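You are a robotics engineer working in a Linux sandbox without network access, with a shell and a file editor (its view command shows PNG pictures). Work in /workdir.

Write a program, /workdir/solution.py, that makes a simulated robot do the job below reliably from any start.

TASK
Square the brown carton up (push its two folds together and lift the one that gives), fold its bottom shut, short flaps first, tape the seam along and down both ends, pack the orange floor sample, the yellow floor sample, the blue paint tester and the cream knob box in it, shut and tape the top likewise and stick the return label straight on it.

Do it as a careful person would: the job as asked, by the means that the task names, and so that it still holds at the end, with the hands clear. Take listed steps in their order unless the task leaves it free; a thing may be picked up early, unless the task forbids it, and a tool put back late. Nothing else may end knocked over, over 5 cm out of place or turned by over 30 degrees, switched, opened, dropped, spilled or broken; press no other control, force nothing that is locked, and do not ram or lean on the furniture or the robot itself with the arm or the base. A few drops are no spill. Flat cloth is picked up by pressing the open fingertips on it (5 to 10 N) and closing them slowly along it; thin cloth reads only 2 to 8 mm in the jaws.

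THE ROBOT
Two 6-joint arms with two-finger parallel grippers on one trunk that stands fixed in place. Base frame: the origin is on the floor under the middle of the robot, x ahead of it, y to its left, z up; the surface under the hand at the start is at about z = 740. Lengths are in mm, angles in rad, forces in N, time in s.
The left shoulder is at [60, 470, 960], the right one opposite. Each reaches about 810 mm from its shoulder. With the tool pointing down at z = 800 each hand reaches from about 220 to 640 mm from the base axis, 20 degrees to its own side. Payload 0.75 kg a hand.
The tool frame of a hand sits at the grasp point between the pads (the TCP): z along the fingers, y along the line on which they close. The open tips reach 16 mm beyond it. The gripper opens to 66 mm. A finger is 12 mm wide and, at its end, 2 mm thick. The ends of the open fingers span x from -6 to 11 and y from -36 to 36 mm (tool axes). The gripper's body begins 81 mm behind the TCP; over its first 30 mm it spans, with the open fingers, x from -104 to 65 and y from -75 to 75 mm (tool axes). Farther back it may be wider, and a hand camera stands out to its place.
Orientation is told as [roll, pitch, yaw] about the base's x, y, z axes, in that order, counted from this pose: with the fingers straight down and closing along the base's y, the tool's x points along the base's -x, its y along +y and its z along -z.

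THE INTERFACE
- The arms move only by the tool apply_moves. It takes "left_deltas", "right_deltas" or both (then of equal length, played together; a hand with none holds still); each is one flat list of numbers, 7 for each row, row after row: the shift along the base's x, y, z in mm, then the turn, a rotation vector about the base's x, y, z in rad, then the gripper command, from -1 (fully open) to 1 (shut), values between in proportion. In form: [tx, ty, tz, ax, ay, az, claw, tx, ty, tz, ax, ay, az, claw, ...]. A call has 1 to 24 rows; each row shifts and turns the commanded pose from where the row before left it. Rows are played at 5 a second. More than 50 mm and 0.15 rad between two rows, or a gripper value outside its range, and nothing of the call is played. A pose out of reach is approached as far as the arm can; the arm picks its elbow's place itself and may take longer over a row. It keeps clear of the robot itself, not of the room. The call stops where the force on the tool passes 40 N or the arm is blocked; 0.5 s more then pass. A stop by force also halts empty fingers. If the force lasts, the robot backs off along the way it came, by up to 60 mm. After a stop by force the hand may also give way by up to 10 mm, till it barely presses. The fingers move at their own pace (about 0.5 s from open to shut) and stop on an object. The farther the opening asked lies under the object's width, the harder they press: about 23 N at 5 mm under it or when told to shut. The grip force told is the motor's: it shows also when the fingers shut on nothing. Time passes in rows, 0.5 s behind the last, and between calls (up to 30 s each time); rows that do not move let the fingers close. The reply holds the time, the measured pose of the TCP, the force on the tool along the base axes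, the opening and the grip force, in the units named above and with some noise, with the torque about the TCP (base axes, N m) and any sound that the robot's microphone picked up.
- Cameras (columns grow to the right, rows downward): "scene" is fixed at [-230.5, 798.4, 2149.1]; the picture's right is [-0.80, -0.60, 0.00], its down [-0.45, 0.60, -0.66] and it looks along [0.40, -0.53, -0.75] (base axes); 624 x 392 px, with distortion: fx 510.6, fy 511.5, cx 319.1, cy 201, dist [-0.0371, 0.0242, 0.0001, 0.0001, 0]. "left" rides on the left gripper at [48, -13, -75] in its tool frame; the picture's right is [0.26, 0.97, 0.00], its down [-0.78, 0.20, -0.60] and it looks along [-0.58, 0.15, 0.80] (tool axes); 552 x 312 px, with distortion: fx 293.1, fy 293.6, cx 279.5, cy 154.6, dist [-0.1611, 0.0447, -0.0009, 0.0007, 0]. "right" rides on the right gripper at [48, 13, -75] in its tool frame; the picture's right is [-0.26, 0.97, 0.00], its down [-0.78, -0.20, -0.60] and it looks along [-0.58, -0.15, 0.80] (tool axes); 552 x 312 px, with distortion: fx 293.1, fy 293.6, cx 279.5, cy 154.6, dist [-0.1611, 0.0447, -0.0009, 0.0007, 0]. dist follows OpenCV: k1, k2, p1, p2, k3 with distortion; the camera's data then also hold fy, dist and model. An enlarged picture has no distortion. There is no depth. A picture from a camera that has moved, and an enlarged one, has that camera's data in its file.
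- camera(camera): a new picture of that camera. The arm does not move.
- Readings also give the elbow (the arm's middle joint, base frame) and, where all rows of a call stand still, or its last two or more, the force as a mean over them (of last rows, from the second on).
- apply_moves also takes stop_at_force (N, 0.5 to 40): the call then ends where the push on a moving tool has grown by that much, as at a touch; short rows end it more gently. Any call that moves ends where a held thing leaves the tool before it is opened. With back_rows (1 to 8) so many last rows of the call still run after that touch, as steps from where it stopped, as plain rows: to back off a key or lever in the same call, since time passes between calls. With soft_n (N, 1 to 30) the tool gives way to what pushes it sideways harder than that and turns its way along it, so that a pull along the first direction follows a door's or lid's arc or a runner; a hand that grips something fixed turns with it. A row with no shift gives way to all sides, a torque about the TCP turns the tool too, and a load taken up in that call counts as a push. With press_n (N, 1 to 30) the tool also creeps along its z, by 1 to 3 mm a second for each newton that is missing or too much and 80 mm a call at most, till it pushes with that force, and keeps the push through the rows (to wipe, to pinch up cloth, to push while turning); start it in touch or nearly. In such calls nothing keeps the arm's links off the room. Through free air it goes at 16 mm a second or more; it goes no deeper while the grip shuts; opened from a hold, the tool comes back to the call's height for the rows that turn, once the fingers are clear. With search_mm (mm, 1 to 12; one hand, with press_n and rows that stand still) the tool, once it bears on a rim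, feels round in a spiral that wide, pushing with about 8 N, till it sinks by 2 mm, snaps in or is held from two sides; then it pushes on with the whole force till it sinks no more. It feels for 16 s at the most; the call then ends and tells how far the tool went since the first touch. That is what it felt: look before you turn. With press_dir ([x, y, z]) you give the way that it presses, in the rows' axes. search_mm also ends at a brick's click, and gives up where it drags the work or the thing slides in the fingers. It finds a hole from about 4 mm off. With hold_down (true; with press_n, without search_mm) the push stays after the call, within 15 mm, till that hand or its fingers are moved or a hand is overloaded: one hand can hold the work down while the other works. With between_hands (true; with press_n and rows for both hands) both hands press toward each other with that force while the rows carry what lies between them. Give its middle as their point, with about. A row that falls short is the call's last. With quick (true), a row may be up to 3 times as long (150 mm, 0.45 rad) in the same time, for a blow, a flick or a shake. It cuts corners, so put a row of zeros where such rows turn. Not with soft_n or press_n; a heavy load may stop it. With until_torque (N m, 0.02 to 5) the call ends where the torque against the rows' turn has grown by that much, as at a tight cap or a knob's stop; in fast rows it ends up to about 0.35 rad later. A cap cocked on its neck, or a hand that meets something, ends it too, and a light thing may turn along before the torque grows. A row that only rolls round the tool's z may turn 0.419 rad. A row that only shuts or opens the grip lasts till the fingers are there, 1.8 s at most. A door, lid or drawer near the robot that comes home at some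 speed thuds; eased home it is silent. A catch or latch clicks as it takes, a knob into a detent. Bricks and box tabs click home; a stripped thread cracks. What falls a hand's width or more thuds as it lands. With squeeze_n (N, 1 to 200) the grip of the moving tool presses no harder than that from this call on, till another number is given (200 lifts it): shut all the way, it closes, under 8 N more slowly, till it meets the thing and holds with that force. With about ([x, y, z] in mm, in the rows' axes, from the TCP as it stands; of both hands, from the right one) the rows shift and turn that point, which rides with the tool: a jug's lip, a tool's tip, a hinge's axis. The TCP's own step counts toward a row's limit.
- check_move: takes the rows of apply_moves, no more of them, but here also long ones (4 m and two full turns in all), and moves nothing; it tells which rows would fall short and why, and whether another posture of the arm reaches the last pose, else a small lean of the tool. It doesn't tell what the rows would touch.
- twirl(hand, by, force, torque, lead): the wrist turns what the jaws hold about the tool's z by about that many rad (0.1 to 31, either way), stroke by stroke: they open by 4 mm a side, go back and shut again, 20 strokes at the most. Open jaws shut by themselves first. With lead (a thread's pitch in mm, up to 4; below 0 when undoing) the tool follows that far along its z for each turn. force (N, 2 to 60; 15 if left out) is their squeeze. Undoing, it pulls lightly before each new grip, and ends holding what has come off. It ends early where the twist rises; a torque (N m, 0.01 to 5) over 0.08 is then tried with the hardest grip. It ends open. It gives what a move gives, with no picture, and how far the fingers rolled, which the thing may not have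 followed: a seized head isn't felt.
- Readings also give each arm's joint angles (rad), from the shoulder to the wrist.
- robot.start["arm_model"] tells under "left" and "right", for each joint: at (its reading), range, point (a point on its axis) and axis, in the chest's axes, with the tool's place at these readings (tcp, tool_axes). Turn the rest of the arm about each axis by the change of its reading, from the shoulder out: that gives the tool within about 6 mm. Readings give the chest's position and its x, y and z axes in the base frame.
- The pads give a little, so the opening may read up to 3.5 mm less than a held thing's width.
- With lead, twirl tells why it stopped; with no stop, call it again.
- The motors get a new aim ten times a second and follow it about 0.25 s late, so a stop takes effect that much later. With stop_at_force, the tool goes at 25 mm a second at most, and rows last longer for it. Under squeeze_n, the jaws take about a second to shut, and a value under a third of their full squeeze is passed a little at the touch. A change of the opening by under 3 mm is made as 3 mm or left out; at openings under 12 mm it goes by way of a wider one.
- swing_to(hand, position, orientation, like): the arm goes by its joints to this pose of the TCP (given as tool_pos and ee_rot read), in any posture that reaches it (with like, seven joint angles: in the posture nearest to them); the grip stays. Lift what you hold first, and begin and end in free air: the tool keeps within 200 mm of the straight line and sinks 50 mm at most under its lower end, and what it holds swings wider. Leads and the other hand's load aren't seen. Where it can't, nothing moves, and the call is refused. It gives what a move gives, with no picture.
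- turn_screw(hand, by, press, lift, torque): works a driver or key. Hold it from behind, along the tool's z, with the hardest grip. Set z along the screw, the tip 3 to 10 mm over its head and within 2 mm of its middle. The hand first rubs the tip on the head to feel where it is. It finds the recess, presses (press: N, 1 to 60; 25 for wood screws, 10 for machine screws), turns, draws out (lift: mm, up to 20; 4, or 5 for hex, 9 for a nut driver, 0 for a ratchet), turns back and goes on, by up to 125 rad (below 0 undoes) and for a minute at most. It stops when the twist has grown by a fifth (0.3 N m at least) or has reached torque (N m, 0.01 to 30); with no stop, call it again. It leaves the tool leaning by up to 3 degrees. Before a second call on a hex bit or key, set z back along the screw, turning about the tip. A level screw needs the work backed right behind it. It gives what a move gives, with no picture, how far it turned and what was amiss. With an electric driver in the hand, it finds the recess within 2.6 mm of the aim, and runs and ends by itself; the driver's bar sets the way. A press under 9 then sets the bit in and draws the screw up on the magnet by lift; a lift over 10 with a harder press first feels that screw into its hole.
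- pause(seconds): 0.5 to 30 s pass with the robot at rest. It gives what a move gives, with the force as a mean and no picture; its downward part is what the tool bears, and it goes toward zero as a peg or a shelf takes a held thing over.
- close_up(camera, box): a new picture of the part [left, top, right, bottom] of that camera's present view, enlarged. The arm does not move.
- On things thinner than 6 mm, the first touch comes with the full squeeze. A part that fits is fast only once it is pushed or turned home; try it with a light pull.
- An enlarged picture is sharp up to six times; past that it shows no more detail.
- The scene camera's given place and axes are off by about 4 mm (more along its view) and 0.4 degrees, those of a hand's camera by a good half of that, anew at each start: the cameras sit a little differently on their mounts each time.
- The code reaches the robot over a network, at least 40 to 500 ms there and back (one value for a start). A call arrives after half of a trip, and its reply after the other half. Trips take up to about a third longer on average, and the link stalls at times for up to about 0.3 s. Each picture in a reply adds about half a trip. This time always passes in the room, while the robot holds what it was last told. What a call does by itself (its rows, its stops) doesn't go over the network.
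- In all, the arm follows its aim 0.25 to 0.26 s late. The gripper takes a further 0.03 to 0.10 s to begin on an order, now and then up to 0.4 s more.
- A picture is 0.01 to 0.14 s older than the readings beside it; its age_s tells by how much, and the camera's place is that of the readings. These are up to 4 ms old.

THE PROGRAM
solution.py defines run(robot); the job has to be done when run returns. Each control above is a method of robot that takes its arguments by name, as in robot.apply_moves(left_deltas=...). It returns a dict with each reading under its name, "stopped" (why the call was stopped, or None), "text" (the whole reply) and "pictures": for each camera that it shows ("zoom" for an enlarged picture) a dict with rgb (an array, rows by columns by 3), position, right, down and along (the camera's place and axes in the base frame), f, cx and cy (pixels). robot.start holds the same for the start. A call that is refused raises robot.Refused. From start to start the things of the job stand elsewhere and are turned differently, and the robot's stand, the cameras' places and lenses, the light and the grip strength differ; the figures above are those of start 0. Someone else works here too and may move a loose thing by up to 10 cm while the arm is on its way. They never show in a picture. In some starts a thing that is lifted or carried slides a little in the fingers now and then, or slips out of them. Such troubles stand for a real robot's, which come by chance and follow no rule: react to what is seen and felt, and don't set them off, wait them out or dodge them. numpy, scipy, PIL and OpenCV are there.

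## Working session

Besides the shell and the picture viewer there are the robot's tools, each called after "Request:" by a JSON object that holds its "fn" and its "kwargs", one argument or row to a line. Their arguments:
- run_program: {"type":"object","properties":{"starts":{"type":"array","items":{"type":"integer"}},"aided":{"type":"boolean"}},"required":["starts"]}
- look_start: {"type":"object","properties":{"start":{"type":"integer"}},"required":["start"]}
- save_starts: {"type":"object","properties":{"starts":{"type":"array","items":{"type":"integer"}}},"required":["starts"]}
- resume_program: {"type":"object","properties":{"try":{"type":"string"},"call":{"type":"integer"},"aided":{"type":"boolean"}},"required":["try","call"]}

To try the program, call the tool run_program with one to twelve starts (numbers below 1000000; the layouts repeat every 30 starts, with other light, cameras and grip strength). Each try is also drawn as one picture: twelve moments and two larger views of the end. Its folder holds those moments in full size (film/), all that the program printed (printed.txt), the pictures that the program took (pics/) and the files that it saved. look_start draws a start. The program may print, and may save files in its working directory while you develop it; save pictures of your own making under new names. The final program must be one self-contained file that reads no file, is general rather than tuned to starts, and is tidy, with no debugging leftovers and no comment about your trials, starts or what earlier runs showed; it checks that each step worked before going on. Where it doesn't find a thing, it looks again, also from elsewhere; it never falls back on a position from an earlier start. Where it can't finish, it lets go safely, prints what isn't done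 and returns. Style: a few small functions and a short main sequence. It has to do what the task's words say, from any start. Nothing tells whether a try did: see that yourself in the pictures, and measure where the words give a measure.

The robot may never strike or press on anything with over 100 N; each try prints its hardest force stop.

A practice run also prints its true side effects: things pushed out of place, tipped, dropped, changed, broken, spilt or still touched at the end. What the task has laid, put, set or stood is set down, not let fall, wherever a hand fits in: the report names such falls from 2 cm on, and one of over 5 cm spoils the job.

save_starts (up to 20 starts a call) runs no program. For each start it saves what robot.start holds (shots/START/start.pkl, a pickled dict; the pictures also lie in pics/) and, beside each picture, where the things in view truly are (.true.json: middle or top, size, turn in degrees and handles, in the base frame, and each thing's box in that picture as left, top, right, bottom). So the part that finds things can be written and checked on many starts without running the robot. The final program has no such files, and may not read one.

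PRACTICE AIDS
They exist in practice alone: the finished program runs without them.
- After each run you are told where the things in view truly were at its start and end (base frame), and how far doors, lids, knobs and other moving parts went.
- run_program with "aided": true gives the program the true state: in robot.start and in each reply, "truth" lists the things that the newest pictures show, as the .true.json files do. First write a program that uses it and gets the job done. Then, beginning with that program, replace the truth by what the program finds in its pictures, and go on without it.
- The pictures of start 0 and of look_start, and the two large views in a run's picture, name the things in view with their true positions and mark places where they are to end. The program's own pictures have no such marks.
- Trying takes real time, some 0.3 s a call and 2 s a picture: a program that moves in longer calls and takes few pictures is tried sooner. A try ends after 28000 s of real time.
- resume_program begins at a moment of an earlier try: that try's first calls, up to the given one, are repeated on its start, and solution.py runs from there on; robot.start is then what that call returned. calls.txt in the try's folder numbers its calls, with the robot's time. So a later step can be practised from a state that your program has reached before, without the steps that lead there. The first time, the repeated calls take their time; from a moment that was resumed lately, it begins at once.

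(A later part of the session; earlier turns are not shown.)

View /workdir/tmp/s.png

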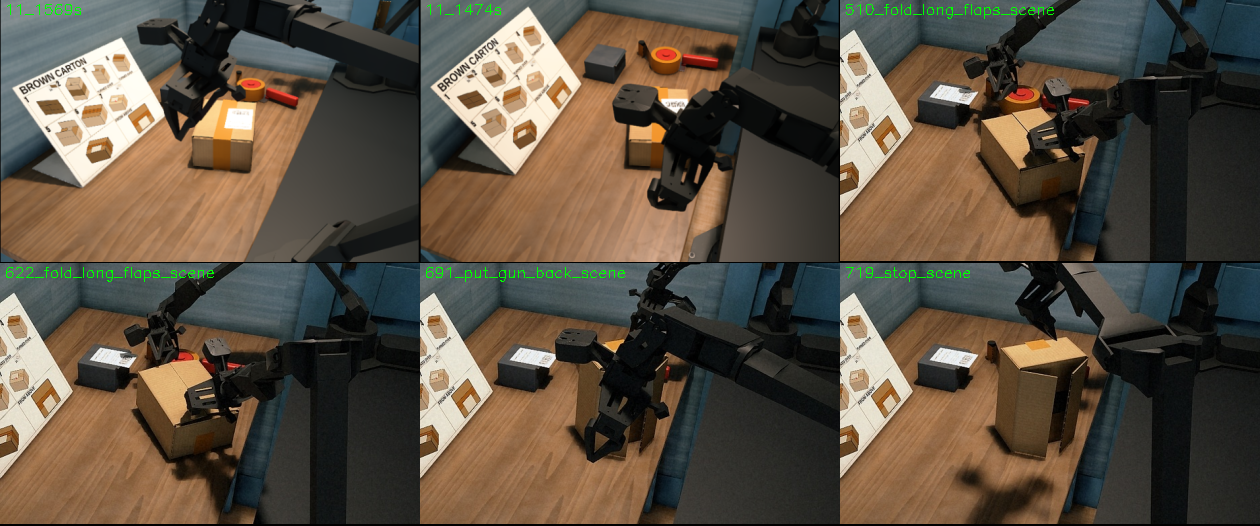

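```bash
cd /workdir; cat src/8_tape.py; cat src/6_carton.py
```

```text
# ---------------------------------------------------------------- the tape gun and the label

HANDLE, ROLLER = np.array([-73, -29, 24.0]), np.array([104, -60.5, 29])
PEEL = shift(-5, 0, 27), shift(-11, 0, 52), shift(-21, 0, 82), shift(-41, 0, 132)
LYING_DROOP, DROOP = 20, 36
GUN_SKEWS = 0, 6, -6, 10, -10, 14, -14, 17, -17


def gun_grasp(droop, handle=HANDLE):
    """The tool's pose in the gun's frame, when the gun has turned by an angle about the pads."""
    return shift(*handle) @ lean(0, 0, 180) @ turn("y", droop) @ shift(z=-11)


class HeldGun(Thing):
    """The tape gun in the jaws; its joint is the angle by which it droops about the pads."""

    def __init__(self, arm):
        super().__init__("tape gun", arm.load.boxes[1:], values=(0, 0, 0, DROOP))
        self.base = arm.pose() @ inverse(gun_grasp(0, [0, 0, 0]))

    def frame(self, droop):
        return turn("y", droop) @ shift(*-HANDLE)

    def shape(self, joints):
        return self.frame(*joints) @ self.boxes


def gun_pose(rim, y, z, swing_by):
    """The gun's pose when it hangs with its roller at this place in the plane of the seam."""
    return rim @ shift(0, y, z) @ turn("x", -swing_by) @ turn("z", 180) @ turn("y", 90) @ shift(*-ROLLER)


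def measure_gun(cell):
    """Sees how far the gun droops in the right hand, and that its red handle still ends at the fingers."""
    arm, others = cell.right, cell.solids()
    check_hold(arm)
    held = HeldGun(arm)
    views = [cell.scene_view(corners(held.solids())), cell.hand_view(cell.left), cell.hand_view(arm)]
    poses, outline = [view.pose for view in views], Outline(held.solids(), 5)
    values = best_of(views, held, outline, grid([0], [0], [0], range(5, 76, 3)), others)
    values, _ = refine(views, outline, lambda values: (poses, held.solids(values)), values, values, [1, 0, 0, 5], (8, 5, 3, 2), others)
    pose = held.pose(values) @ held.frame(values[3])
    arm.grasp, cell.droop = inverse(pose) @ arm.pose(), max(cell.droop, values[3])
    beyond = views[2].project(apply(pose, grid(range(-49, -42, 2), (-33, -29, -25), [46])))
    red, green, _ = np.median(views[2].at(views[2].rgb, beyond), 0) + 8
    if red > 2.6 * green:
        raise Trouble("the gun has slid in the fingers")
    return values[3]


def take_gun(cell):
    """Takes the gun by its handle, close to the roll, and lifts it till it hangs free."""
    arm = cell.right
    pick_up(cell, arm, cell.gun, [gun_grasp(LYING_DROOP)], GUN_SKEWS, 200)
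    arm.grasp = gun_grasp(DROOP)
    cell.go(arm, shift(z=55) @ arm.goal, step=12)
    cell.go(arm, shift(z=210) @ arm.goal, step=25)
    measure_gun(cell)


def hang_gun(cell):
    """Holds the gun upright beside the carton. If it droops amiss, the hand tips over and eases its grip till it slips."""
    arm, tip, way = cell.right, 12, 0
    hanging = gun_pose(rim_frame(cell.carton), -220, 40, 0) @ gun_grasp(DROOP)
    for attempt in range(7):
        cell.travel(arm, hanging, step=20)
        amiss = measure_gun(cell) - DROOP
        if abs(amiss) < 4.5 + 0.5 * attempt:
            return
        tip, way = np.clip(tip + 1.2 * way * amiss, 0, 55), np.sign(amiss)
        cell.go(arm, hanging @ turn("y", -way * tip), step=12)
        for squeeze in (10, 10, 200):
            cell.grip({arm: 0}, squeeze_n=squeeze)
    raise Trouble("the gun hangs askew")


def put_gun_back(cell):
    """Stands the gun on its nose where it lay, and lowers its handle."""
    arm, gun = cell.right, cell.gun
    arm.contact, handle = TIP, apply(arm.grasp, [0, 0, 11])
    grasp, askew = choose(cell, arm, gun, [gun_grasp(LYING_DROOP, handle)], skews=GUN_SKEWS)
    pose, length = gun.pose() @ shift(-6) @ askew, ROLLER[0] + 12 - handle[0]
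    place = pose @ inverse(grasp)

    def raised(angle):
        sin, cos = sincos(angle)
        return shift(*place[:3, 0] * length * (1 - cos) + [0, 0, length * sin]) @ pose

    slope = max(cell.droop, DROOP) - LYING_DROOP
    arm.grasp = gun_grasp(LYING_DROOP + slope, handle)
    cell.travel(arm, shift(z=110) @ raised(slope), step=20)
    cell.go(arm, shift(z=25) @ raised(slope), step=20)
    cell.go(arm, *map(raised, np.linspace(slope, 0, 5)), step=10, free=False)
    release(cell, arm, [*place[:2, 3], yaw_of(place)], 30)
    cell.go(arm, shift(z=110) @ pose)


def roller_lag(cell):
    """How far the roller trails its goal: across the seam, along it and upward."""
    arm = cell.right
    return apply(arm.goal - arm.pose(), arm.contact) @ cell.carton.pose()[:3, :3]


def roll(cell, *stations, wait=0, slack=26):
    """Takes the roller through stations (y, z, swing, push along y and z); tells whether tape was heard to run."""
    arm, rim = cell.right, rim_frame(cell.carton)
    arm.contact = apply(inverse(arm.grasp), ROLLER)
    cell.go(arm, *[gun_pose(rim, *station[:3]) @ arm.grasp for station in stations], step=6, free=False,
            push=[rim[:3, :3] @ [0, *station[3:]] for station in stations], wait=wait)
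    if np.linalg.norm(roller_lag(cell)) > slack:
        raise Trouble("the roller left its track")
    return bool(re.search(r"\brip\b", cell.reply["text"]))


def twist(cell):
    """By how much a push has wrenched the jaws open. The roller then lies some twelve times as much lower."""
    return max(cell.right.width() - cell.gun_width, 0)


def start_level(cell):
    """The swing at which the gun is as level as there is room for at the carton's right end."""
    ring = [[54 * sin, 54 * cos, z] for sin, cos in map(sincos, range(0, 360, 10)) for z in (0, 54)]
    others = np.array([*cell.solids([cell.carton]), cell.label.pose() @ upright(26, 0, 114, 120, 0, 75), shift(z=14) @ FURNITURE[0]])
    return max(range(-60, -39, 4), key=lambda by: min(gaps(apply(gun_pose(rim_frame(cell.carton), -140, -28, by), ring), others).min(), 6))


def start_tape(cell):
    """Presses the tape's end on the carton's right end and rolls up that wall, harder if the tape is not heard to run."""
    arm, rim, level = cell.right, rim_frame(cell.carton), start_level(cell)
    for press in (7, 8, 9):
        hang_gun(cell)
        cell.go(arm, gun_pose(rim, -143, -23, level) @ arm.grasp, step=20, free=False)
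        if (arm.pose() - arm.goal)[2, 3] > 11:
            level += 6
            continue
        cell.settle({arm: arm.goal})
        cell.gun_width = arm.width()
        foot = roll(cell, (-125, -23, level, 0, 0), (-125, -23, level, press, 0), wait=3)
        wall = roll(cell, (-125, -6 + 8 * twist(cell), level, press, 0))
        for more in (0, 1.5, 3) if foot or wall else ():
            top = -5 + np.clip(roller_lag(cell)[2], 0, 13) + 11 * twist(cell)
            if roll(cell, (-125, top, level, press + more, 0), wait=2, slack=50) or foot and wall or more == 3:
                return level
        roll(cell, (-160, -10, level + 7, 0, 0))
    raise Trouble("the tape does not take")


def run_tape(cell, level):
    """Lifts the roller over the corner and rolls it along the seam, while the left hand makes way and then holds on again."""
    left, rim = cell.left, rim_frame(cell.carton)
    y = -125 + np.clip(-roller_lag(cell)[1] - 10, 0, 20)
    roll(cell, (y, 16 + 4 * twist(cell), level + 3, 2, 1), (y + 1, 28, -35, 0, 1))
    clear = 28 + np.clip(roller_lag(cell)[2], 0, 12)
    roll(cell, (y + 3, clear, -30, 0, 1), (-102, clear, -10, 1, 1))
    onset = -102 + np.clip(roller_lag(cell)[1], 0, 14)
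    roll(cell, (onset, clear - 2, -8, 1, 1), (onset, 18.5, -5, 1, -8), wait=2)
    roll(cell, (15, 18.5, 0, 1, -8))
    cell.go(left, shift(z=25) @ left.goal, push=[0, 0, 0], step=8)
    left.opening, hold = 0, rim @ tip_at([55, 65, 6.5], lean(-150, 42))
    cell.go(left, rim @ tip_at([75, 115, 50], lean(-150, 42)))
    roll(cell, (85, 18.5, 10, 1, -8))
    cell.go(left, shift(z=25) @ hold)
    cell.go(left, hold, push=[0, 0, -16], step=5, free=False)
    roll(cell, (106, 18.5, 20, 1, -7))


def end_tape(cell):
    """Takes the roller round the left corner and down that end, pressing harder until the tape is heard to run."""
    arm, rim = cell.right, rim_frame(cell.carton)

    def room(by):
        poses = [gun_pose(rim, y, z, by) @ arm.grasp for y, z in ((141, 3), (125, -32))]
        return min(cell.room(arm, poses, [cell.carton]), posture(RIGHT, poses[0])[2] - 35, 10)

    level = max(range(68, 47, -2), key=room)
    roll(cell, (124, 18.5, 32, 0, -6))
    roll(cell, (136, 17, 45, 0, 0), (141, 3, level, 0, 0))
    roll(cell, (141, -np.clip(roller_lag(cell)[2], 0, 10), level, 0, 0))
    y = 133
    for z, most in ((-2, 2.3), (-25, 2.3), (-31, 0)):
        while not roll(cell, (y, z + 12 * twist(cell), level, -4, 0), wait=1) and y > 104 and twist(cell) < most:
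            y -= 4
        y -= 3


def draw_off(cell):
    """Draws the gun away from the carton, which cuts the tape, and then the hand that holds the flaps."""
    (left, right), rim = cell.arms, rim_frame(cell.carton)
    _, y, z = apply(inverse(rim) @ right.pose() @ inverse(right.grasp), ROLLER)
    way = [(y, 60, 0)] if z > 12 or abs(y) < 100 else np.array([(148, z, 45), (180, -10, 25), (185, 50, 5)]) * [np.sign(y), 1, np.sign(y)]
    cell.go(right, *[gun_pose(rim, *station) @ right.grasp for station in way], push=[0, 0, 0], step=6)
    cell.go(left, shift(z=25) @ left.goal, push=[0, 0, 0], step=8)
    cell.go(left, shift(-20, 120, 40) @ left.goal)
    cell.travel(left, rest_pose(left))
    cell.go(right, *[gun_pose(rim, y, 130, 0) @ right.grasp for y in (min(way[-1][0], 150), -220)])


def tape_shows(cell):
    """For each length of the strip, from the right end to the left, whether it is more orange than the card beside it."""
    rim = rim_frame(cell.carton)
    track = [(-114, -27), (-114, -6), *[(y, 7.5) for y in np.linspace(-101, 101, 12)], (114, -6), (114, -27)]
    points = apply(rim, grid((-15, -9, 9, 15, -42, -34, 34, 42), [0], [0]) + np.insert(track, 0, 0, axis=1)[:, None])
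    shows = np.zeros(len(track), bool)
    for attempt, arm in product(range(2), cell.arms):
        if not shows.all():
            view = look(cell, arm, apply(rim, [0, 80 * arm.side, 0]), 270, attempt, rim[:3, :3] @ [0, 0.7 * arm.side, 0.7])
            tones = np.log(view.at(cv2.blur(view.rgb, (3, 3)), view.project(points)) + 6.0) @ [1, 0, -1]
            clear = view.shows(points.reshape(-1, 3), rim @ np.array([upright(0, 0, 160, 224, -90, 6)])).reshape(-1, 8).all(1)
            shows |= clear & (np.median(tones[:, :4], 1) - np.median(tones[:, 4:], 1) > 0.25)
    return shows


def stick_label(cell):
    """Peels the label off its feeder by its free end and lays it on the near flap, far end first."""
    (left, right), rim = cell.arms, rim_frame(cell.carton)

    def room(grasp):
        way = [cell.label.pose() @ pose for pose in (grasp @ shift(z=-40), grasp, *PEEL @ grasp)]
        return min(cell.room(right, way, [cell.label], 22), 18)

    grasps = [tip_at([-46, 0, 73], lean(azimuth, tilt, 90)) for azimuth in (0, -8, 8, -16, 16, -25, 25, 35) for tilt in (68, 60, 52)]
    grasp, pinch = hover(cell, right, cell.label, sorted(grasps, key=room, reverse=True))
    cell.settle({right: shift(z=8) @ pinch @ shift(z=-40)})
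    cell.settle({right: pinch}, step=6)
    cell.grip({right: 0})
    cell.go(right, *[cell.label.pose() @ peel @ grasp for peel in PEEL], step=8)

    def over(y, z):
        return rim @ tip_at([-36, y, 6.5 + z], lean(90 + np.degrees(np.arctan2(grasp[1, 2], grasp[0, 2])), 66, 90))

    cell.travel(right, over(-30, 130), step=15)
    cell.settle({right: over(-28, 75)})
    cell.go(right, over(-30, 55), over(-35, 40), over(-40, 25), over(-43, 12), over(-44, 3), step=4, free=False)
    left.opening, hold = 0, rim @ tip_at([-36, 20, 6.5], lean(-90, 30))
    cell.travel(left, shift(z=60) @ hold)
    cell.go(left, shift(z=8) @ hold)
    cell.go(left, hold, push=[0, 0, -8], step=4, free=False)
    cell.grip({right: 14})
    cell.go(right, over(-52, 8), over(-70, 10), step=3)
    cell.go(right, over(-130, 60))
    cell.go(left, shift(z=15) @ hold, push=[0, 0, 0])
    left.opening = 48
    for y in (45, 15, -15, -45):
        spot = rim @ tip_at([-36, y, 6.5], lean(-90, 30))
        cell.go(left, shift(z=15) @ spot)
        cell.go(left, spot, push=[0, 0, -8], step=5, free=False)
        cell.go(left, shift(z=15) @ spot, push=[0, 0, 0])
    cell.go(left, shift(z=70) @ spot)


def label_shows(cell):
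    """Whether the label is seen to lie straight on the carton's top."""
    label = Thing("label", [upright(0, 0, 114, 76, 0, 0.6)], colour="white", turning=45, values=(-36, 0, 90))
    label.base = rim_frame(cell.carton) @ shift(z=6.5)
    views = [look(cell, arm, label.pose()[:3, 3], 260, side=(0, 0, 1)) for arm in cell.arms]
    fit = likeness(views, label, 40, 30, ())
    return fit > 0.7 and abs(label.values[2] - 90) < 10


# ---------------------------------------------------------------- squaring and turning the carton

WALL, NEAR, RIGHT_FLAP, FAR, LEFT_FLAP = range(3, 8)


def blend(start, end, share):
    return stepped(start, share * step_between(start, end))


def check_pinch(cell, what, arms=None):
    if any(arm.width() < 1.2 for arm in arms or cell.arms):
        raise Trouble(f"the fingers lost the {what}")


def pressing(arm, point):
    """Fingertips on a point, leaning away from the shoulder as far as the reach asks for."""
    x, y, _ = point - shoulder(arm.hand)
    azimuth, far = np.degrees(np.arctan2(y, x)), np.interp(np.hypot(x, y), (580, 700, 720), (0, 1, 1.12))
    return tip_at(point, lean(azimuth, 8 + 38 * far, azimuth * max(1 - 2 * far, 0)))


def drag(cell, tracks, force):
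    """Presses each arm's shut fingers on the first point of its track and draws them along it."""
    paths = {arm: [pressing(arm, point) for point in track] for arm, track in tracks.items()}
    for arm, path in paths.items():
        arm.opening = 0
        cell.travel(arm, shift(z=40) @ path[0])
    cell.settle({arm: shift(z=8) @ path[0] for arm, path in paths.items()}, step=15)
    cell.move({arm: path[:1] for arm, path in paths.items()}, push={arm: [0, 0, -force] for arm in paths}, step=5, free=False)
    ways = {arm: track[-1] - track[0] for arm, track in tracks.items()}
    cell.move({arm: path[1:] for arm, path in paths.items()}, step=10, free=False, wait=2,
              push={arm: 0.4 * force * way / (np.linalg.norm(way) + 5) - [0, 0, force] for arm, way in ways.items()})
    cell.move({arm: [arm.goal] for arm in paths}, push={arm: [0, 0, -0.4 * force] for arm in paths}, free=False)
    cell.move({arm: [shift(z=50) @ arm.goal] for arm in paths}, push={arm: [0, 0, 0] for arm in paths}, step=15)


def slide(cell, place):
    """Drags the carton, flat or shut, to a place under both hands."""
    carton = cell.carton
    way = [blend(carton.pose(), on_table(*place), share) for share in np.linspace(0, 1, 6)]
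    x, y, z = (-50, 90, 109) if carton.pitch else (-60, 130, 10)
    drag(cell, {arm: [apply(pose, [x, y * arm.side, z]) for pose in way] for arm in cell.arms}, 8)
    carton.values[:3] = place


def front_frame(carton):
    """On the table under the middle of the wall on which the carton lies."""
    return carton.pose() @ shift(y=80 * sincos(carton.values[WALL])[1])


def hook_pose(front, x, z, opening=OPEN):
    return front @ tip_at([x, -80, z], lean(-8, 36, 90), -opening / 2)


def pin_pose(front, x=-116, y=-80, z=5, azimuth=-8, tilt=47):
    return front @ tip_at([x, y, z], lean(azimuth, tilt, 90))


def pinch_pose(front, wall, flap=38):
    """On the raised flap of the upper long wall, when the walls stand at an angle."""
    (rise, run), (sin, cos) = sincos(flap), sincos(wall)
    return front @ tip_at([-50.5 - 45 * run, -75 - 160 * cos, 4.5 + 160 * sin + 45 * rise],
                          lean(0, 90 - flap) @ turn("x", -25) @ turn("z", 90))


def raise_flap(cell, height):
    """One hand holds the flat carton down; a finger of the other slips under its upper flap and bends that up."""
    left, right = cell.arms
    front = front_frame(cell.carton)
    hold = front @ tip_at([32, -85, 10], lean(88, 38))

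    def arc(angles):
        return [hook_pose(front, -50.5 - 66 * cos, 12 + 66 * sin, left.opening) for sin, cos in map(sincos, angles)]

    right.opening, left.opening = 24, OPEN
    cell.travel(right, shift(z=50) @ hold)
    cell.travel(left, hook_pose(front, -146, 70))
    cell.settle({right: shift(z=10) @ hold, left: hook_pose(front, -146, 20)}, step=15)
    cell.go(right, hold, push=[0, 0, -14], step=4, free=False)
    cell.settle({left: hook_pose(front, -143, height + 2)}, step=6)
    cell.go(left, hook_pose(front, -143, height), hook_pose(front, -118, height), step=4, free=False)
    cell.go(left, hook_pose(front, -118, 20), step=2, free=False)
    cell.go(left, *arc(range(10, 41, 5)), step=8, free=False)
    cell.grip({left: 26})
    cell.go(left, *arc(range(60, 101, 5)), step=8, free=False, wait=5)
    cell.go(left, *arc((85, 70, 60)), step=12, free=False)
    cell.grip({left: OPEN})
    cell.go(left, *arc((35, 25)), hook_pose(front, -140, 45), hook_pose(front, -146, 70), step=15)
    cell.go(right, shift(z=70) @ hold, push=[0, 0, 0], step=15)


def lift_wall(cell):
    """Lifts the upper wall by its raised flap, past square, so that it springs back to square."""
    left, right = cell.arms
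    front, wall = front_frame(cell.carton), cell.carton.values[WALL]
    left.opening, right.opening = 0, 40
    cell.travel(left, pin_pose(front, -135, z=45))
    cell.settle({left: pin_pose(front, z=14)}, step=12)
    cell.go(left, pin_pose(front), push=[0, 0, -10], step=4, free=False)
    cell.travel(right, pinch_pose(front, wall) @ shift(z=-50))
    cell.settle({right: pinch_pose(front, wall)}, step=12)
    cell.grip({right: 0})
    check_pinch(cell, "raised flap", [right])
    angles = np.linspace(wall, 107, 12)
    cell.go(right, *[pinch_pose(front, angle) for angle in angles], step=10, free=False,
            push=[[0, 0, force] for force in np.interp(angles, (90, 107), (0, -5))])
    cell.go(left, pin_pose(front, -128, z=17), push=[0, 0, 0], step=8)
    way = (-50, 30, -25, 47), (-10, 36, -30, 40), (40, 48, -22, 36), (100, 48, -8, 30), (170, 60, -8, 30), (250, 160, -8, 35)
    cell.go(left, *[pin_pose(front, -131, *station) for station in way])
    cell.go(right, pinch_pose(front, 118), pinch_pose(front, 130), shift(z=-6) @ pinch_pose(front, 141), step=6, free=False,
            push=[[0, 0, force] for force in (-4, -2, 0)])
    cell.take(cell.robot.pause(seconds=8))
    cell.go(right, pinch_pose(front, 125), pinch_pose(front, 105), step=8, free=False)
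    cell.grip({right: 50})
    cell.go(right, right.goal @ shift(z=-80), step=15)
    cell.carton.values[:2], cell.carton.values[WALL] = front[:2, 3], 90


def stand_up(cell, place):
    """Takes the lying carton by its short flaps and stands it up, open end upward."""
    carton = cell.carton
    start, end = carton.pose() @ shift(z=83), on_table(*place)
    carton.pitch = 90
    end, carton.pitch = end @ shift(z=carton.height()), 0

    def pinch(arm, share, back=0):
        middle = shift(z=48 * abs(np.sin(np.pi * share))**0.6) @ blend(start, end, share) @ turn("y", 90 * share)
        return (middle @ shift(-47, 111.5 * arm.side) @ turn("z", -arm.side * (3 + share * (9 + 3 * arm.side)))
                @ shift(-54 - back, 0, 22 + 0.2 * back * (1 - share)) @ lean(0, 76))

    for arm in cell.arms:
        arm.opening = 44
        cell.travel(arm, shift(z=20) @ pinch(arm, 0, 60))
    cell.move({arm: [pinch(arm, 0, 50)] for arm in cell.arms})
    cell.settle({arm: pinch(arm, 0) for arm in cell.arms}, step=15)
    cell.grip({arm: 0 for arm in cell.arms})
    check_pinch(cell, "short flaps")
    cell.move({arm: [pinch(arm, share) for share in np.linspace(0, 1, 13)] for arm in cell.arms}, step=12, free=False)
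    cell.move({arm: [shift(z=-6) @ pinch(arm, 1)] for arm in cell.arms}, step=2, free=False)
    cell.grip({arm: 44 for arm in cell.arms})
    carton.values[:3], carton.pitch = place, 90
    cell.move({arm: [pinch(arm, 1, 55) @ turn("y", -20)] for arm in cell.arms}, step=20)


def lay_down(cell, place):
    """Squeezes the standing carton by its short walls and rolls it away over its far edge, open end toward the robot."""
    carton = cell.carton
    start, end = carton.pose(), on_table(*place)

    def middle(share):
        edge = blend(start @ shift(83), end @ shift(-131), min(share / 0.55, 1))
        return edge @ shift(z=np.interp(share, (0, 0.1, 0.55, 0.75), (0, 13, 13, 0))) @ turn("y", 90 * share) @ shift(-83, 0, 131)

    def squeeze(arm, share, off=0, back=0):
        return (middle(share) @ shift(-60, arm.side * (113 + off), -12) @ turn("y", np.interp(share, (0, 0.35), (-50, -25)) - 90 * share)
                @ shift(z=back) @ tip_at([0, 0, 0], lean(-90 * arm.side, 42, -90 * arm.side), 33 * arm.side))

    shares = np.linspace(0, 1, 10)
    for arm in cell.arms:
        arm.opening, arm.contact = OPEN, TIP + [0, 33 * arm.side, 0]
        cell.travel(arm, squeeze(arm, 0, 20, 60))
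    cell.settle({arm: squeeze(arm, 0, 14) for arm in cell.arms}, step=20)
    cell.move({arm: [squeeze(arm, 0)] for arm in cell.arms}, step=4, free=False)
    cell.move({arm: [squeeze(arm, share) for share in (0, 0, *shares)] for arm in cell.arms}, step=10, free=False,
              push={arm: [-7 * arm.side * middle(share)[:3, 1] for share in (0, 0, *shares)] for arm in cell.arms})
    cell.move({arm: [shift(z=-5) @ squeeze(arm, 1)] for arm in cell.arms}, step=3, free=False)
    carton.values, carton.pitch, carton.sealed = np.r_[place, 180 - carton.values[WALL], 0, 0, 0, 0], 0, True
    cell.move({arm: [squeeze(arm, 1, 5), squeeze(arm, 1, 20), shift(z=90) @ squeeze(arm, 1, 20)] for arm in cell.arms},
              push={arm: [0, 0, 0] for arm in cell.arms}, step=15)
    for arm in cell.arms:
        arm.contact = TIP


# ---------------------------------------------------------------- folding an end shut

def rim_frame(carton, place=None):
    """Between the hinges of the standing carton's upper short flaps."""
    return carton.pose(place) @ shift(z=carton.height() + 47)


def resting_on(point, normal, attitude):
    """Tool pose that rests the nearest corner of a fingertip on a surface."""
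    reach = (grid((-6, 6), (-1, 1), [0]) @ attitude[:3, :3].T @ normal).min()
    return tip_at(point - reach * normal, attitude)


def fold_short_flaps(cell):
    """Both hands bend the short flaps well past shut, so that they spring back to shut."""
    rim, angles = rim_frame(cell.carton), range(0, 161, 10)

    def outward(arm, angle):
        sin, cos = sincos(angle)
        return np.array([0, arm.side * cos, sin])

    def finger(arm, angle, radius=None, off=0):
        (sin, cos), radius = sincos(angle), radius or np.interp(angle, (60, 150), (48, 36))
        point = [0, arm.side * (110 - radius * sin), radius * cos] + (3 + off) * outward(arm, angle)
        attitude = lean(-90 * arm.side, np.interp(angle, (0, 90, 130), (42, 28, 21)), -90 * arm.side)
        return rim @ resting_on(point, outward(arm, angle), attitude) @ shift(y=34 * arm.side)

    for arm in cell.arms:
        arm.opening, arm.contact = OPEN, TIP - [0, 34 * arm.side, 0]
        cell.travel(arm, finger(arm, 0, 105, 45))
    cell.move({arm: [finger(arm, 0, 48, 30), finger(arm, 0, 48, 12)] for arm in cell.arms})
    cell.move({arm: [finger(arm, angle) for angle in angles] for arm in cell.arms}, step=6, free=False, wait=10,
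              push={arm: [-np.interp(angle, (0, 50, 100, 160), (2, 3.5, 4.5, 7)) * rim[:3, :3] @ outward(arm, angle)
                          for angle in angles] for arm in cell.arms})
    cell.move({arm: [finger(arm, angle) for angle in (140, 120, 100, 80, 55)] for arm in cell.arms},
              push={arm: [0, 0, 0] for arm in cell.arms}, step=10)
    cell.carton.values[[RIGHT_FLAP, LEFT_FLAP]] = 90
    cell.move({arm: [finger(arm, 55, 45, 80)] for arm in cell.arms})
    for arm in cell.arms:
        arm.contact = TIP


def long_flap(rim, side, angle):
    """The hinge frame of the near (side 1) or the far (side -1) flap, with z along the flap."""
    return rim @ shift(-80 * side, 0, 3.5) @ turn("y", side * angle)


def corner_pose(rim, arm, angle, back=0):
    """The left hand on the near flap's left corner, or the right hand on the far flap's right one."""
    return (long_flap(rim, arm.side, angle) @ shift(-1.5 * arm.side, 84 * arm.side, 60)
            @ lean(-90 * arm.side, 50 - 5 * arm.side, 90 - 90 * arm.side) @ shift(z=-back))


def holding_pose(rim, angle, off=0):
    """A finger of the left hand on the near flap; at 90 degrees the other one lies on the far flap."""
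    point = apply(long_flap(rim, 1, angle), [-3 - off, 58, np.interp(angle, (40, 90), (52, 47))])
    attitude = pose_of([0, 0, 0], rim[:3, :3]) @ lean(-90, 45)
    return tip_at(point, attitude, -33) @ shift(-np.interp(angle, (20, 90), (0, 6)))


def fold_long_flaps(cell, place):
    """Carries the carton to a place by its long flaps and folds them; the left hand stays, holding both shut."""
    (left, right), carton = cell.arms, cell.carton
    start, rim = rim_frame(carton), rim_frame(carton, place)
    angles = {left: (carton.values[NEAR], 66), right: (carton.values[FAR], 40)}
    paths = {arm: [corner_pose(shift(z=6 * abs(np.sin(np.pi * share))**0.5) @ blend(start, rim, share), arm,
                               np.interp(share, (0, 1), angles[arm])) for share in np.linspace(0, 1, 10)] for arm in cell.arms}
    for arm, path in paths.items():
        arm.opening = 50
        cell.travel(arm, path[0] @ shift(z=-70))
    cell.settle({arm: path[0] for arm, path in paths.items()}, step=15)
    cell.grip({left: 0, right: 0})
    check_pinch(cell, "long flaps")
    cell.move(paths, step=8, free=False, wait=10)
    carton.values[:3] = place
    cell.move({left: [corner_pose(rim, left, angle) for angle in (52, 42, 34)],
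               right: [corner_pose(rim, right, angle) for angle in (46, 58, 70)]}, step=8, free=False)
    check_pinch(cell, "long flaps")
    cell.grip({left: 24})
    cell.settle({right: shift(z=-3) @ corner_pose(rim, right, 70)}, step=8)
    cell.go(left, corner_pose(rim, left, 34, 60), shift(z=50) @ corner_pose(rim, left, 34, 70))
    left.opening, left.contact = OPEN, TIP - [0, 33, 0]
    cell.travel(left, shift(z=70) @ holding_pose(rim, 10, 6), [carton])
    cell.go(left, holding_pose(rim, 10, 6))
    part = 20, 30, 40, 50, 58
    cell.go(left, *[holding_pose(rim, angle) for angle in part], step=6, free=False,
            push=[rim[:3, :3] @ [np.interp(angle, (20, 50), (0, 1.5)), 0, np.interp(angle, (20, 60), (0, -2))] for angle in part])
    if np.linalg.norm((left.pose() - left.goal)[:3, 3]) > 15:
        raise Trouble("the near flap does not give")
    left.contact, right.opening = TIP, 28
    cell.go(right, corner_pose(rim, right, 65), wait=3, free=False)
    cell.go(right, shift(*rim[:3, :3] @ [0, -65, 15]) @ right.goal, step=12)
    carton.values[[NEAR, FAR]] = 90
    press_shut(cell, 70, 80)


def press_shut(cell, *angles):
    """The left hand takes the long flaps through their last degrees, and stays there holding both."""
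    arm, rim = cell.left, rim_frame(cell.carton)
    cell.go(arm, *[holding_pose(rim, angle) for angle in (*angles, 90)], step=5, free=False,
            push=[[0, 0, -force] for force in np.interp((*angles, 90), (70, 80, 90), (6, 9, 16))])
    if abs(arm.pose() - arm.goal)[2, 3] > 12:
        raise Trouble("the long flaps did not shut")
```

```bash
cd /workdir; cat tmp/tr.sh; tmp/tr.sh 102_start28 567 575; echo; tmp/tr.sh 102_start28 604 623
```

```text
#!/bin/bash
# tr.sh run from to : per-move trace
awk -v a=$2 -v b=$3 '$1>=a && $1<=b' /workdir/runs/$1/trace.txt | sed -E 's/  */ /g; s/\[ /[/g; s/\.([] ])/\1/g; s/ [bf]tf:-?[12]\b//g; '"s/'//g" | cut -c1-${W:-230}
567 [fold_long_flaps:1180, travel:717] l err[-1 2 -2] w49.9 F[1 0 2] q[-48 20 120 -114 39 76] | [446 -22 792] -49.0/90 bbf:90 btf:53 fbf:90 ftf:53 lbf:90 ltf:95 lw:88 rbf:90 rtf:94
568 [fold_long_flaps:1180, travel:717] r err[-3 -0 -7] w49.9 F[1 0 2] q[12 38 92 75 76 -8] | [446 -22 792] -49.0/90 bbf:90 btf:53 fbf:90 ftf:53 lbf:90 ltf:95 lw:88 rbf:90 rtf:94
569 [fold_long_flaps:1181, settle:676] l err[-3 1 -3] w49.9 F[-6 10 2] q[-53 31 108 -119 37 77] r err[7 -9 1] w49.9 F[-5 -5 2] q[19 42 89 80 70 -7] | [452 -28 792] -50.0/90 bbf:90 btf:54 fbf:90 ftf:54 lbf:90 ltf:95 lw:88 rbf:90 rt
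570 [fold_long_flaps:1181, settle:676] l err[-3 0 -4] w49.9 F[-5 7 -1] q[-53 31 107 -118 36 76] r err[8 -8 -0] w49.9 F[-1 -7 3] q[19 42 89 81 71 -8] | [453 -28 792] -50.0/90 bbf:90 btf:56 fbf:90 ftf:54 lbf:90 ltf:95 lw:88 rbf:90 r
571 [fold_long_flaps:1181, settle:676] l err[4 2 -4] w50.4 F[-5 8 -4] q[-53 31 107 -118 36 76] r err[7 -8 -2] w49.9 F[4 -8 -1] q[19 42 89 81 71 -8] | [456 -29 792] -52.0/90 bbf:90 btf:57 fbf:90 ftf:53 lbf:90 ltf:95 lw:88 rbf:90 rt
572 [fold_long_flaps:1182, grip:683] l err[2 0 -1] w3.0 F[1 -0 -1] q[-53 31 107 -118 36 79] r err[-12 15 2] w3.5 F[5 -1 0] q[22 42 89 81 71 -6] | [448 -18 793] -54.0/89 bbf:90 btf:49 fbf:90 ftf:50 lbf:90 ltf:95 lw:88 rbf:90 rtf:93
573 [shut_and_tape:1782, fold_long_flaps:1184] l err[3 -2 13] w2.8 F[-7 10 11] q[-51 35 107 -124 48 79] r err[-12 15 -0] w2.5 F[-2 -4 0] q[23 43 80 70 73 17] | [443 -23 793] -52.0/84 bbf:90 btf:57 fbf:90 ftf:46 lbf:90 ltf:94 lw:88
574 [shut_and_tape:1782, fold_long_flaps:1186] l err[0 0 0] w2.8 F[2 -2 -1] q[-60 27 104 -103 17 69] r err[0 0 0] w3.2 F[-2 -0 -2] q[21 41 94 90 75 -15] | [447 -13 815] -51.0/98 bbf:90 btf:44 fbf:90 ftf:49 lbf:90 ltf:94 lw:88 rbf:
575 [seal:1805, let_go:1703] l err[-0 0 -0] w2.8 F[1 -2 1] q[-60 27 104 -103 17 69] | [446 -13 814] -51.0/98 bbf:90 btf:44 fbf:90 ftf:50 lbf:90 ltf:94 lw:88 rbf:90 rtf:93

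604 [fold_long_flaps:1180, travel:717] l err[-1 1 -3] w49.9 F[0 -0 2] q[-50 15 120 -104 31 73] | [447 -15 792] -51.0/90 bbf:90 btf:42 fbf:90 ftf:50 lbf:90 ltf:94 lw:88 rbf:90 rtf:93
605 [fold_long_flaps:1180, travel:717] r err[1 1 -7] w49.9 F[2 -0 2] q[14 37 92 76 73 -3] | [447 -15 792] -51.0/90 bbf:90 btf:42 fbf:90 ftf:50 lbf:90 ltf:94 lw:88 rbf:90 rtf:93
606 [fold_long_flaps:1181, settle:676] l err[-2 1 -2] w49.9 F[-4 7 2] q[-55 26 109 -109 28 75] r err[-3 1 1] w49.9 F[-5 -2 2] q[22 41 90 81 68 -4] | [454 -23 792] -52.0/90 bbf:90 btf:43 fbf:90 ftf:51 lbf:90 ltf:94 lw:88 rbf:90 rtf
607 [fold_long_flaps:1181, settle:676] l err[0 -1 -1] w49.9 F[-4 7 1] q[-55 27 108 -109 28 75] r err[1 -1 0] w49.9 F[-6 -2 2] q[21 41 90 81 68 -4] | [456 -25 792] -52.0/90 bbf:90 btf:43 fbf:90 ftf:50 lbf:90 ltf:94 lw:88 rbf:90 rtf
608 [fold_long_flaps:1181, settle:676] l err[0 -0 -2] w49.9 F[3 -5 -2] q[-55 27 108 -109 28 76] r err[-0 0 1] w49.9 F[-4 -1 1] q[22 41 90 81 68 -4] | [456 -25 792] -52.0/90 bbf:90 btf:43 fbf:90 ftf:50 lbf:90 ltf:94 lw:88 rbf:90 rt
609 [fold_long_flaps:1182, grip:683] l err[1 1 -2] w2.5 F[4 -4 -1] q[-55 27 108 -109 28 75] r err[-2 1 -1] w2.8 F[0 0 -0] q[22 41 90 81 68 -4] | [456 -24 793] -52.0/90 bbf:90 btf:43 fbf:90 ftf:50 lbf:90 ltf:94 lw:88 rbf:90 rtf:93
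610 [shut_and_tape:1782, fold_long_flaps:1184] l err[-1 -6 22] w9.2 F[-4 6 16] q[-51 34 107 -124 48 79] r err[-0 -2 -2] w2.8 F[-5 -2 -2] q[21 43 81 70 73 11] | [457 -38 795] -49.0/85 bbf:90 btf:46 fbf:90 ftf:51 lbf:90 ltf:94 lw:88
611 [shut_and_tape:1782, fold_long_flaps:1186] l err[2 0 -3] w2.5 F[1 -1 -4] q[-61 26 104 -101 14 68] r err[-2 -1 -1] w2.5 F[1 1 -1] q[19 45 95 91 74 -30] | [454 -36 793] -50.0/90 bbf:90 btf:35 fbf:90 ftf:68 lbf:90 ltf:94 lw:88 rb
612 [fold_long_flaps:1189, grip:683] l err[2 -1 -1] w23.7 F[2 -2 -3] q[-61 26 104 -101 14 68] | [454 -36 793] -50.0/90 bbf:90 btf:42 fbf:90 ftf:68 lbf:90 ltf:94 lw:88 rbf:90 rtf:93
613 [fold_long_flaps:1190, settle:676] r err[-1 -1 0] w2.5 F[-2 -1 2] q[19 45 95 91 74 -31] | [454 -36 793] -50.0/90 bbf:90 btf:42 fbf:90 ftf:68 lbf:90 ltf:94 lw:88 rbf:90 rtf:93
614 [fold_long_flaps:1190, settle:676] r err[-1 -0 -1] w2.5 F[-7 -4 4] q[19 45 95 91 74 -32] | [455 -35 792] -50.0/90 bbf:90 btf:42 fbf:90 ftf:69 lbf:90 ltf:94 lw:88 rbf:90 rtf:93
615 [shut_and_tape:1782, fold_long_flaps:1191] l err[2 -4 2] w23.7 F[-0 -1 -2] q[-58 8 111 -63 19 30] | [455 -34 792] -49.0/90 bbf:90 btf:42 fbf:90 ftf:70 lbf:90 ltf:94 lw:88 rbf:90 rtf:93
616 [fold_long_flaps:1193, travel:717] l err[1 3 0] w66.0 F[-2 5 -1] q[-70 21 87 28 31 -38] | [455 -34 792] -49.0/90 bbf:90 btf:42 fbf:90 ftf:70 lbf:90 ltf:94 lw:88 rbf:90 rtf:93
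617 [shut_and_tape:1782, fold_long_flaps:1194] l err[-3 1 1] w66.0 F[0 -0 2] q[-70 27 93 42 23 -55] | [455 -34 792] -49.0/90 bbf:90 btf:42 fbf:90 ftf:70 lbf:90 ltf:94 lw:88 rbf:90 rtf:93
618 [shut_and_tape:1782, fold_long_flaps:1196] l err[-2 -4 6] w66.0 F[-2 -2 11] q[-65 27 96 45 16 -56] | [455 -34 792] -49.0/90 bbf:90 btf:47 fbf:90 ftf:70 lbf:90 ltf:94 lw:88 rbf:90 rtf:93
619 [shut_and_tape:1782, fold_long_flaps:1201] r err[2 3 -1] w27.4 F[1 1 -5] q[20 44 92 88 72 -26] | [456 -34 792] -49.0/90 bbf:90 btf:59 fbf:90 ftf:66 lbf:90 ltf:94 lw:88 rbf:90 rtf:94
620 [shut_and_tape:1782, fold_long_flaps:1202] r err[-6 7 -4] w28.1 F[-8 -0 1] q[13 46 85 81 78 -19] | [463 -47 792] -51.0/90 bbf:90 btf:64 fbf:90 ftf:61 lbf:90 ltf:94 lw:88 rbf:90 rtf:94
621 [fold_long_flaps:1204, press_shut:1210] l err[3 2 4] w65.3 F[-2 1 26] q[-64 30 97 52 14 -61] | [467 -47 801] -49.0/90 bbf:90 btf:85 fbf:90 ftf:83 lbf:90 ltf:94 lw:88 rbf:90 rtf:94
```

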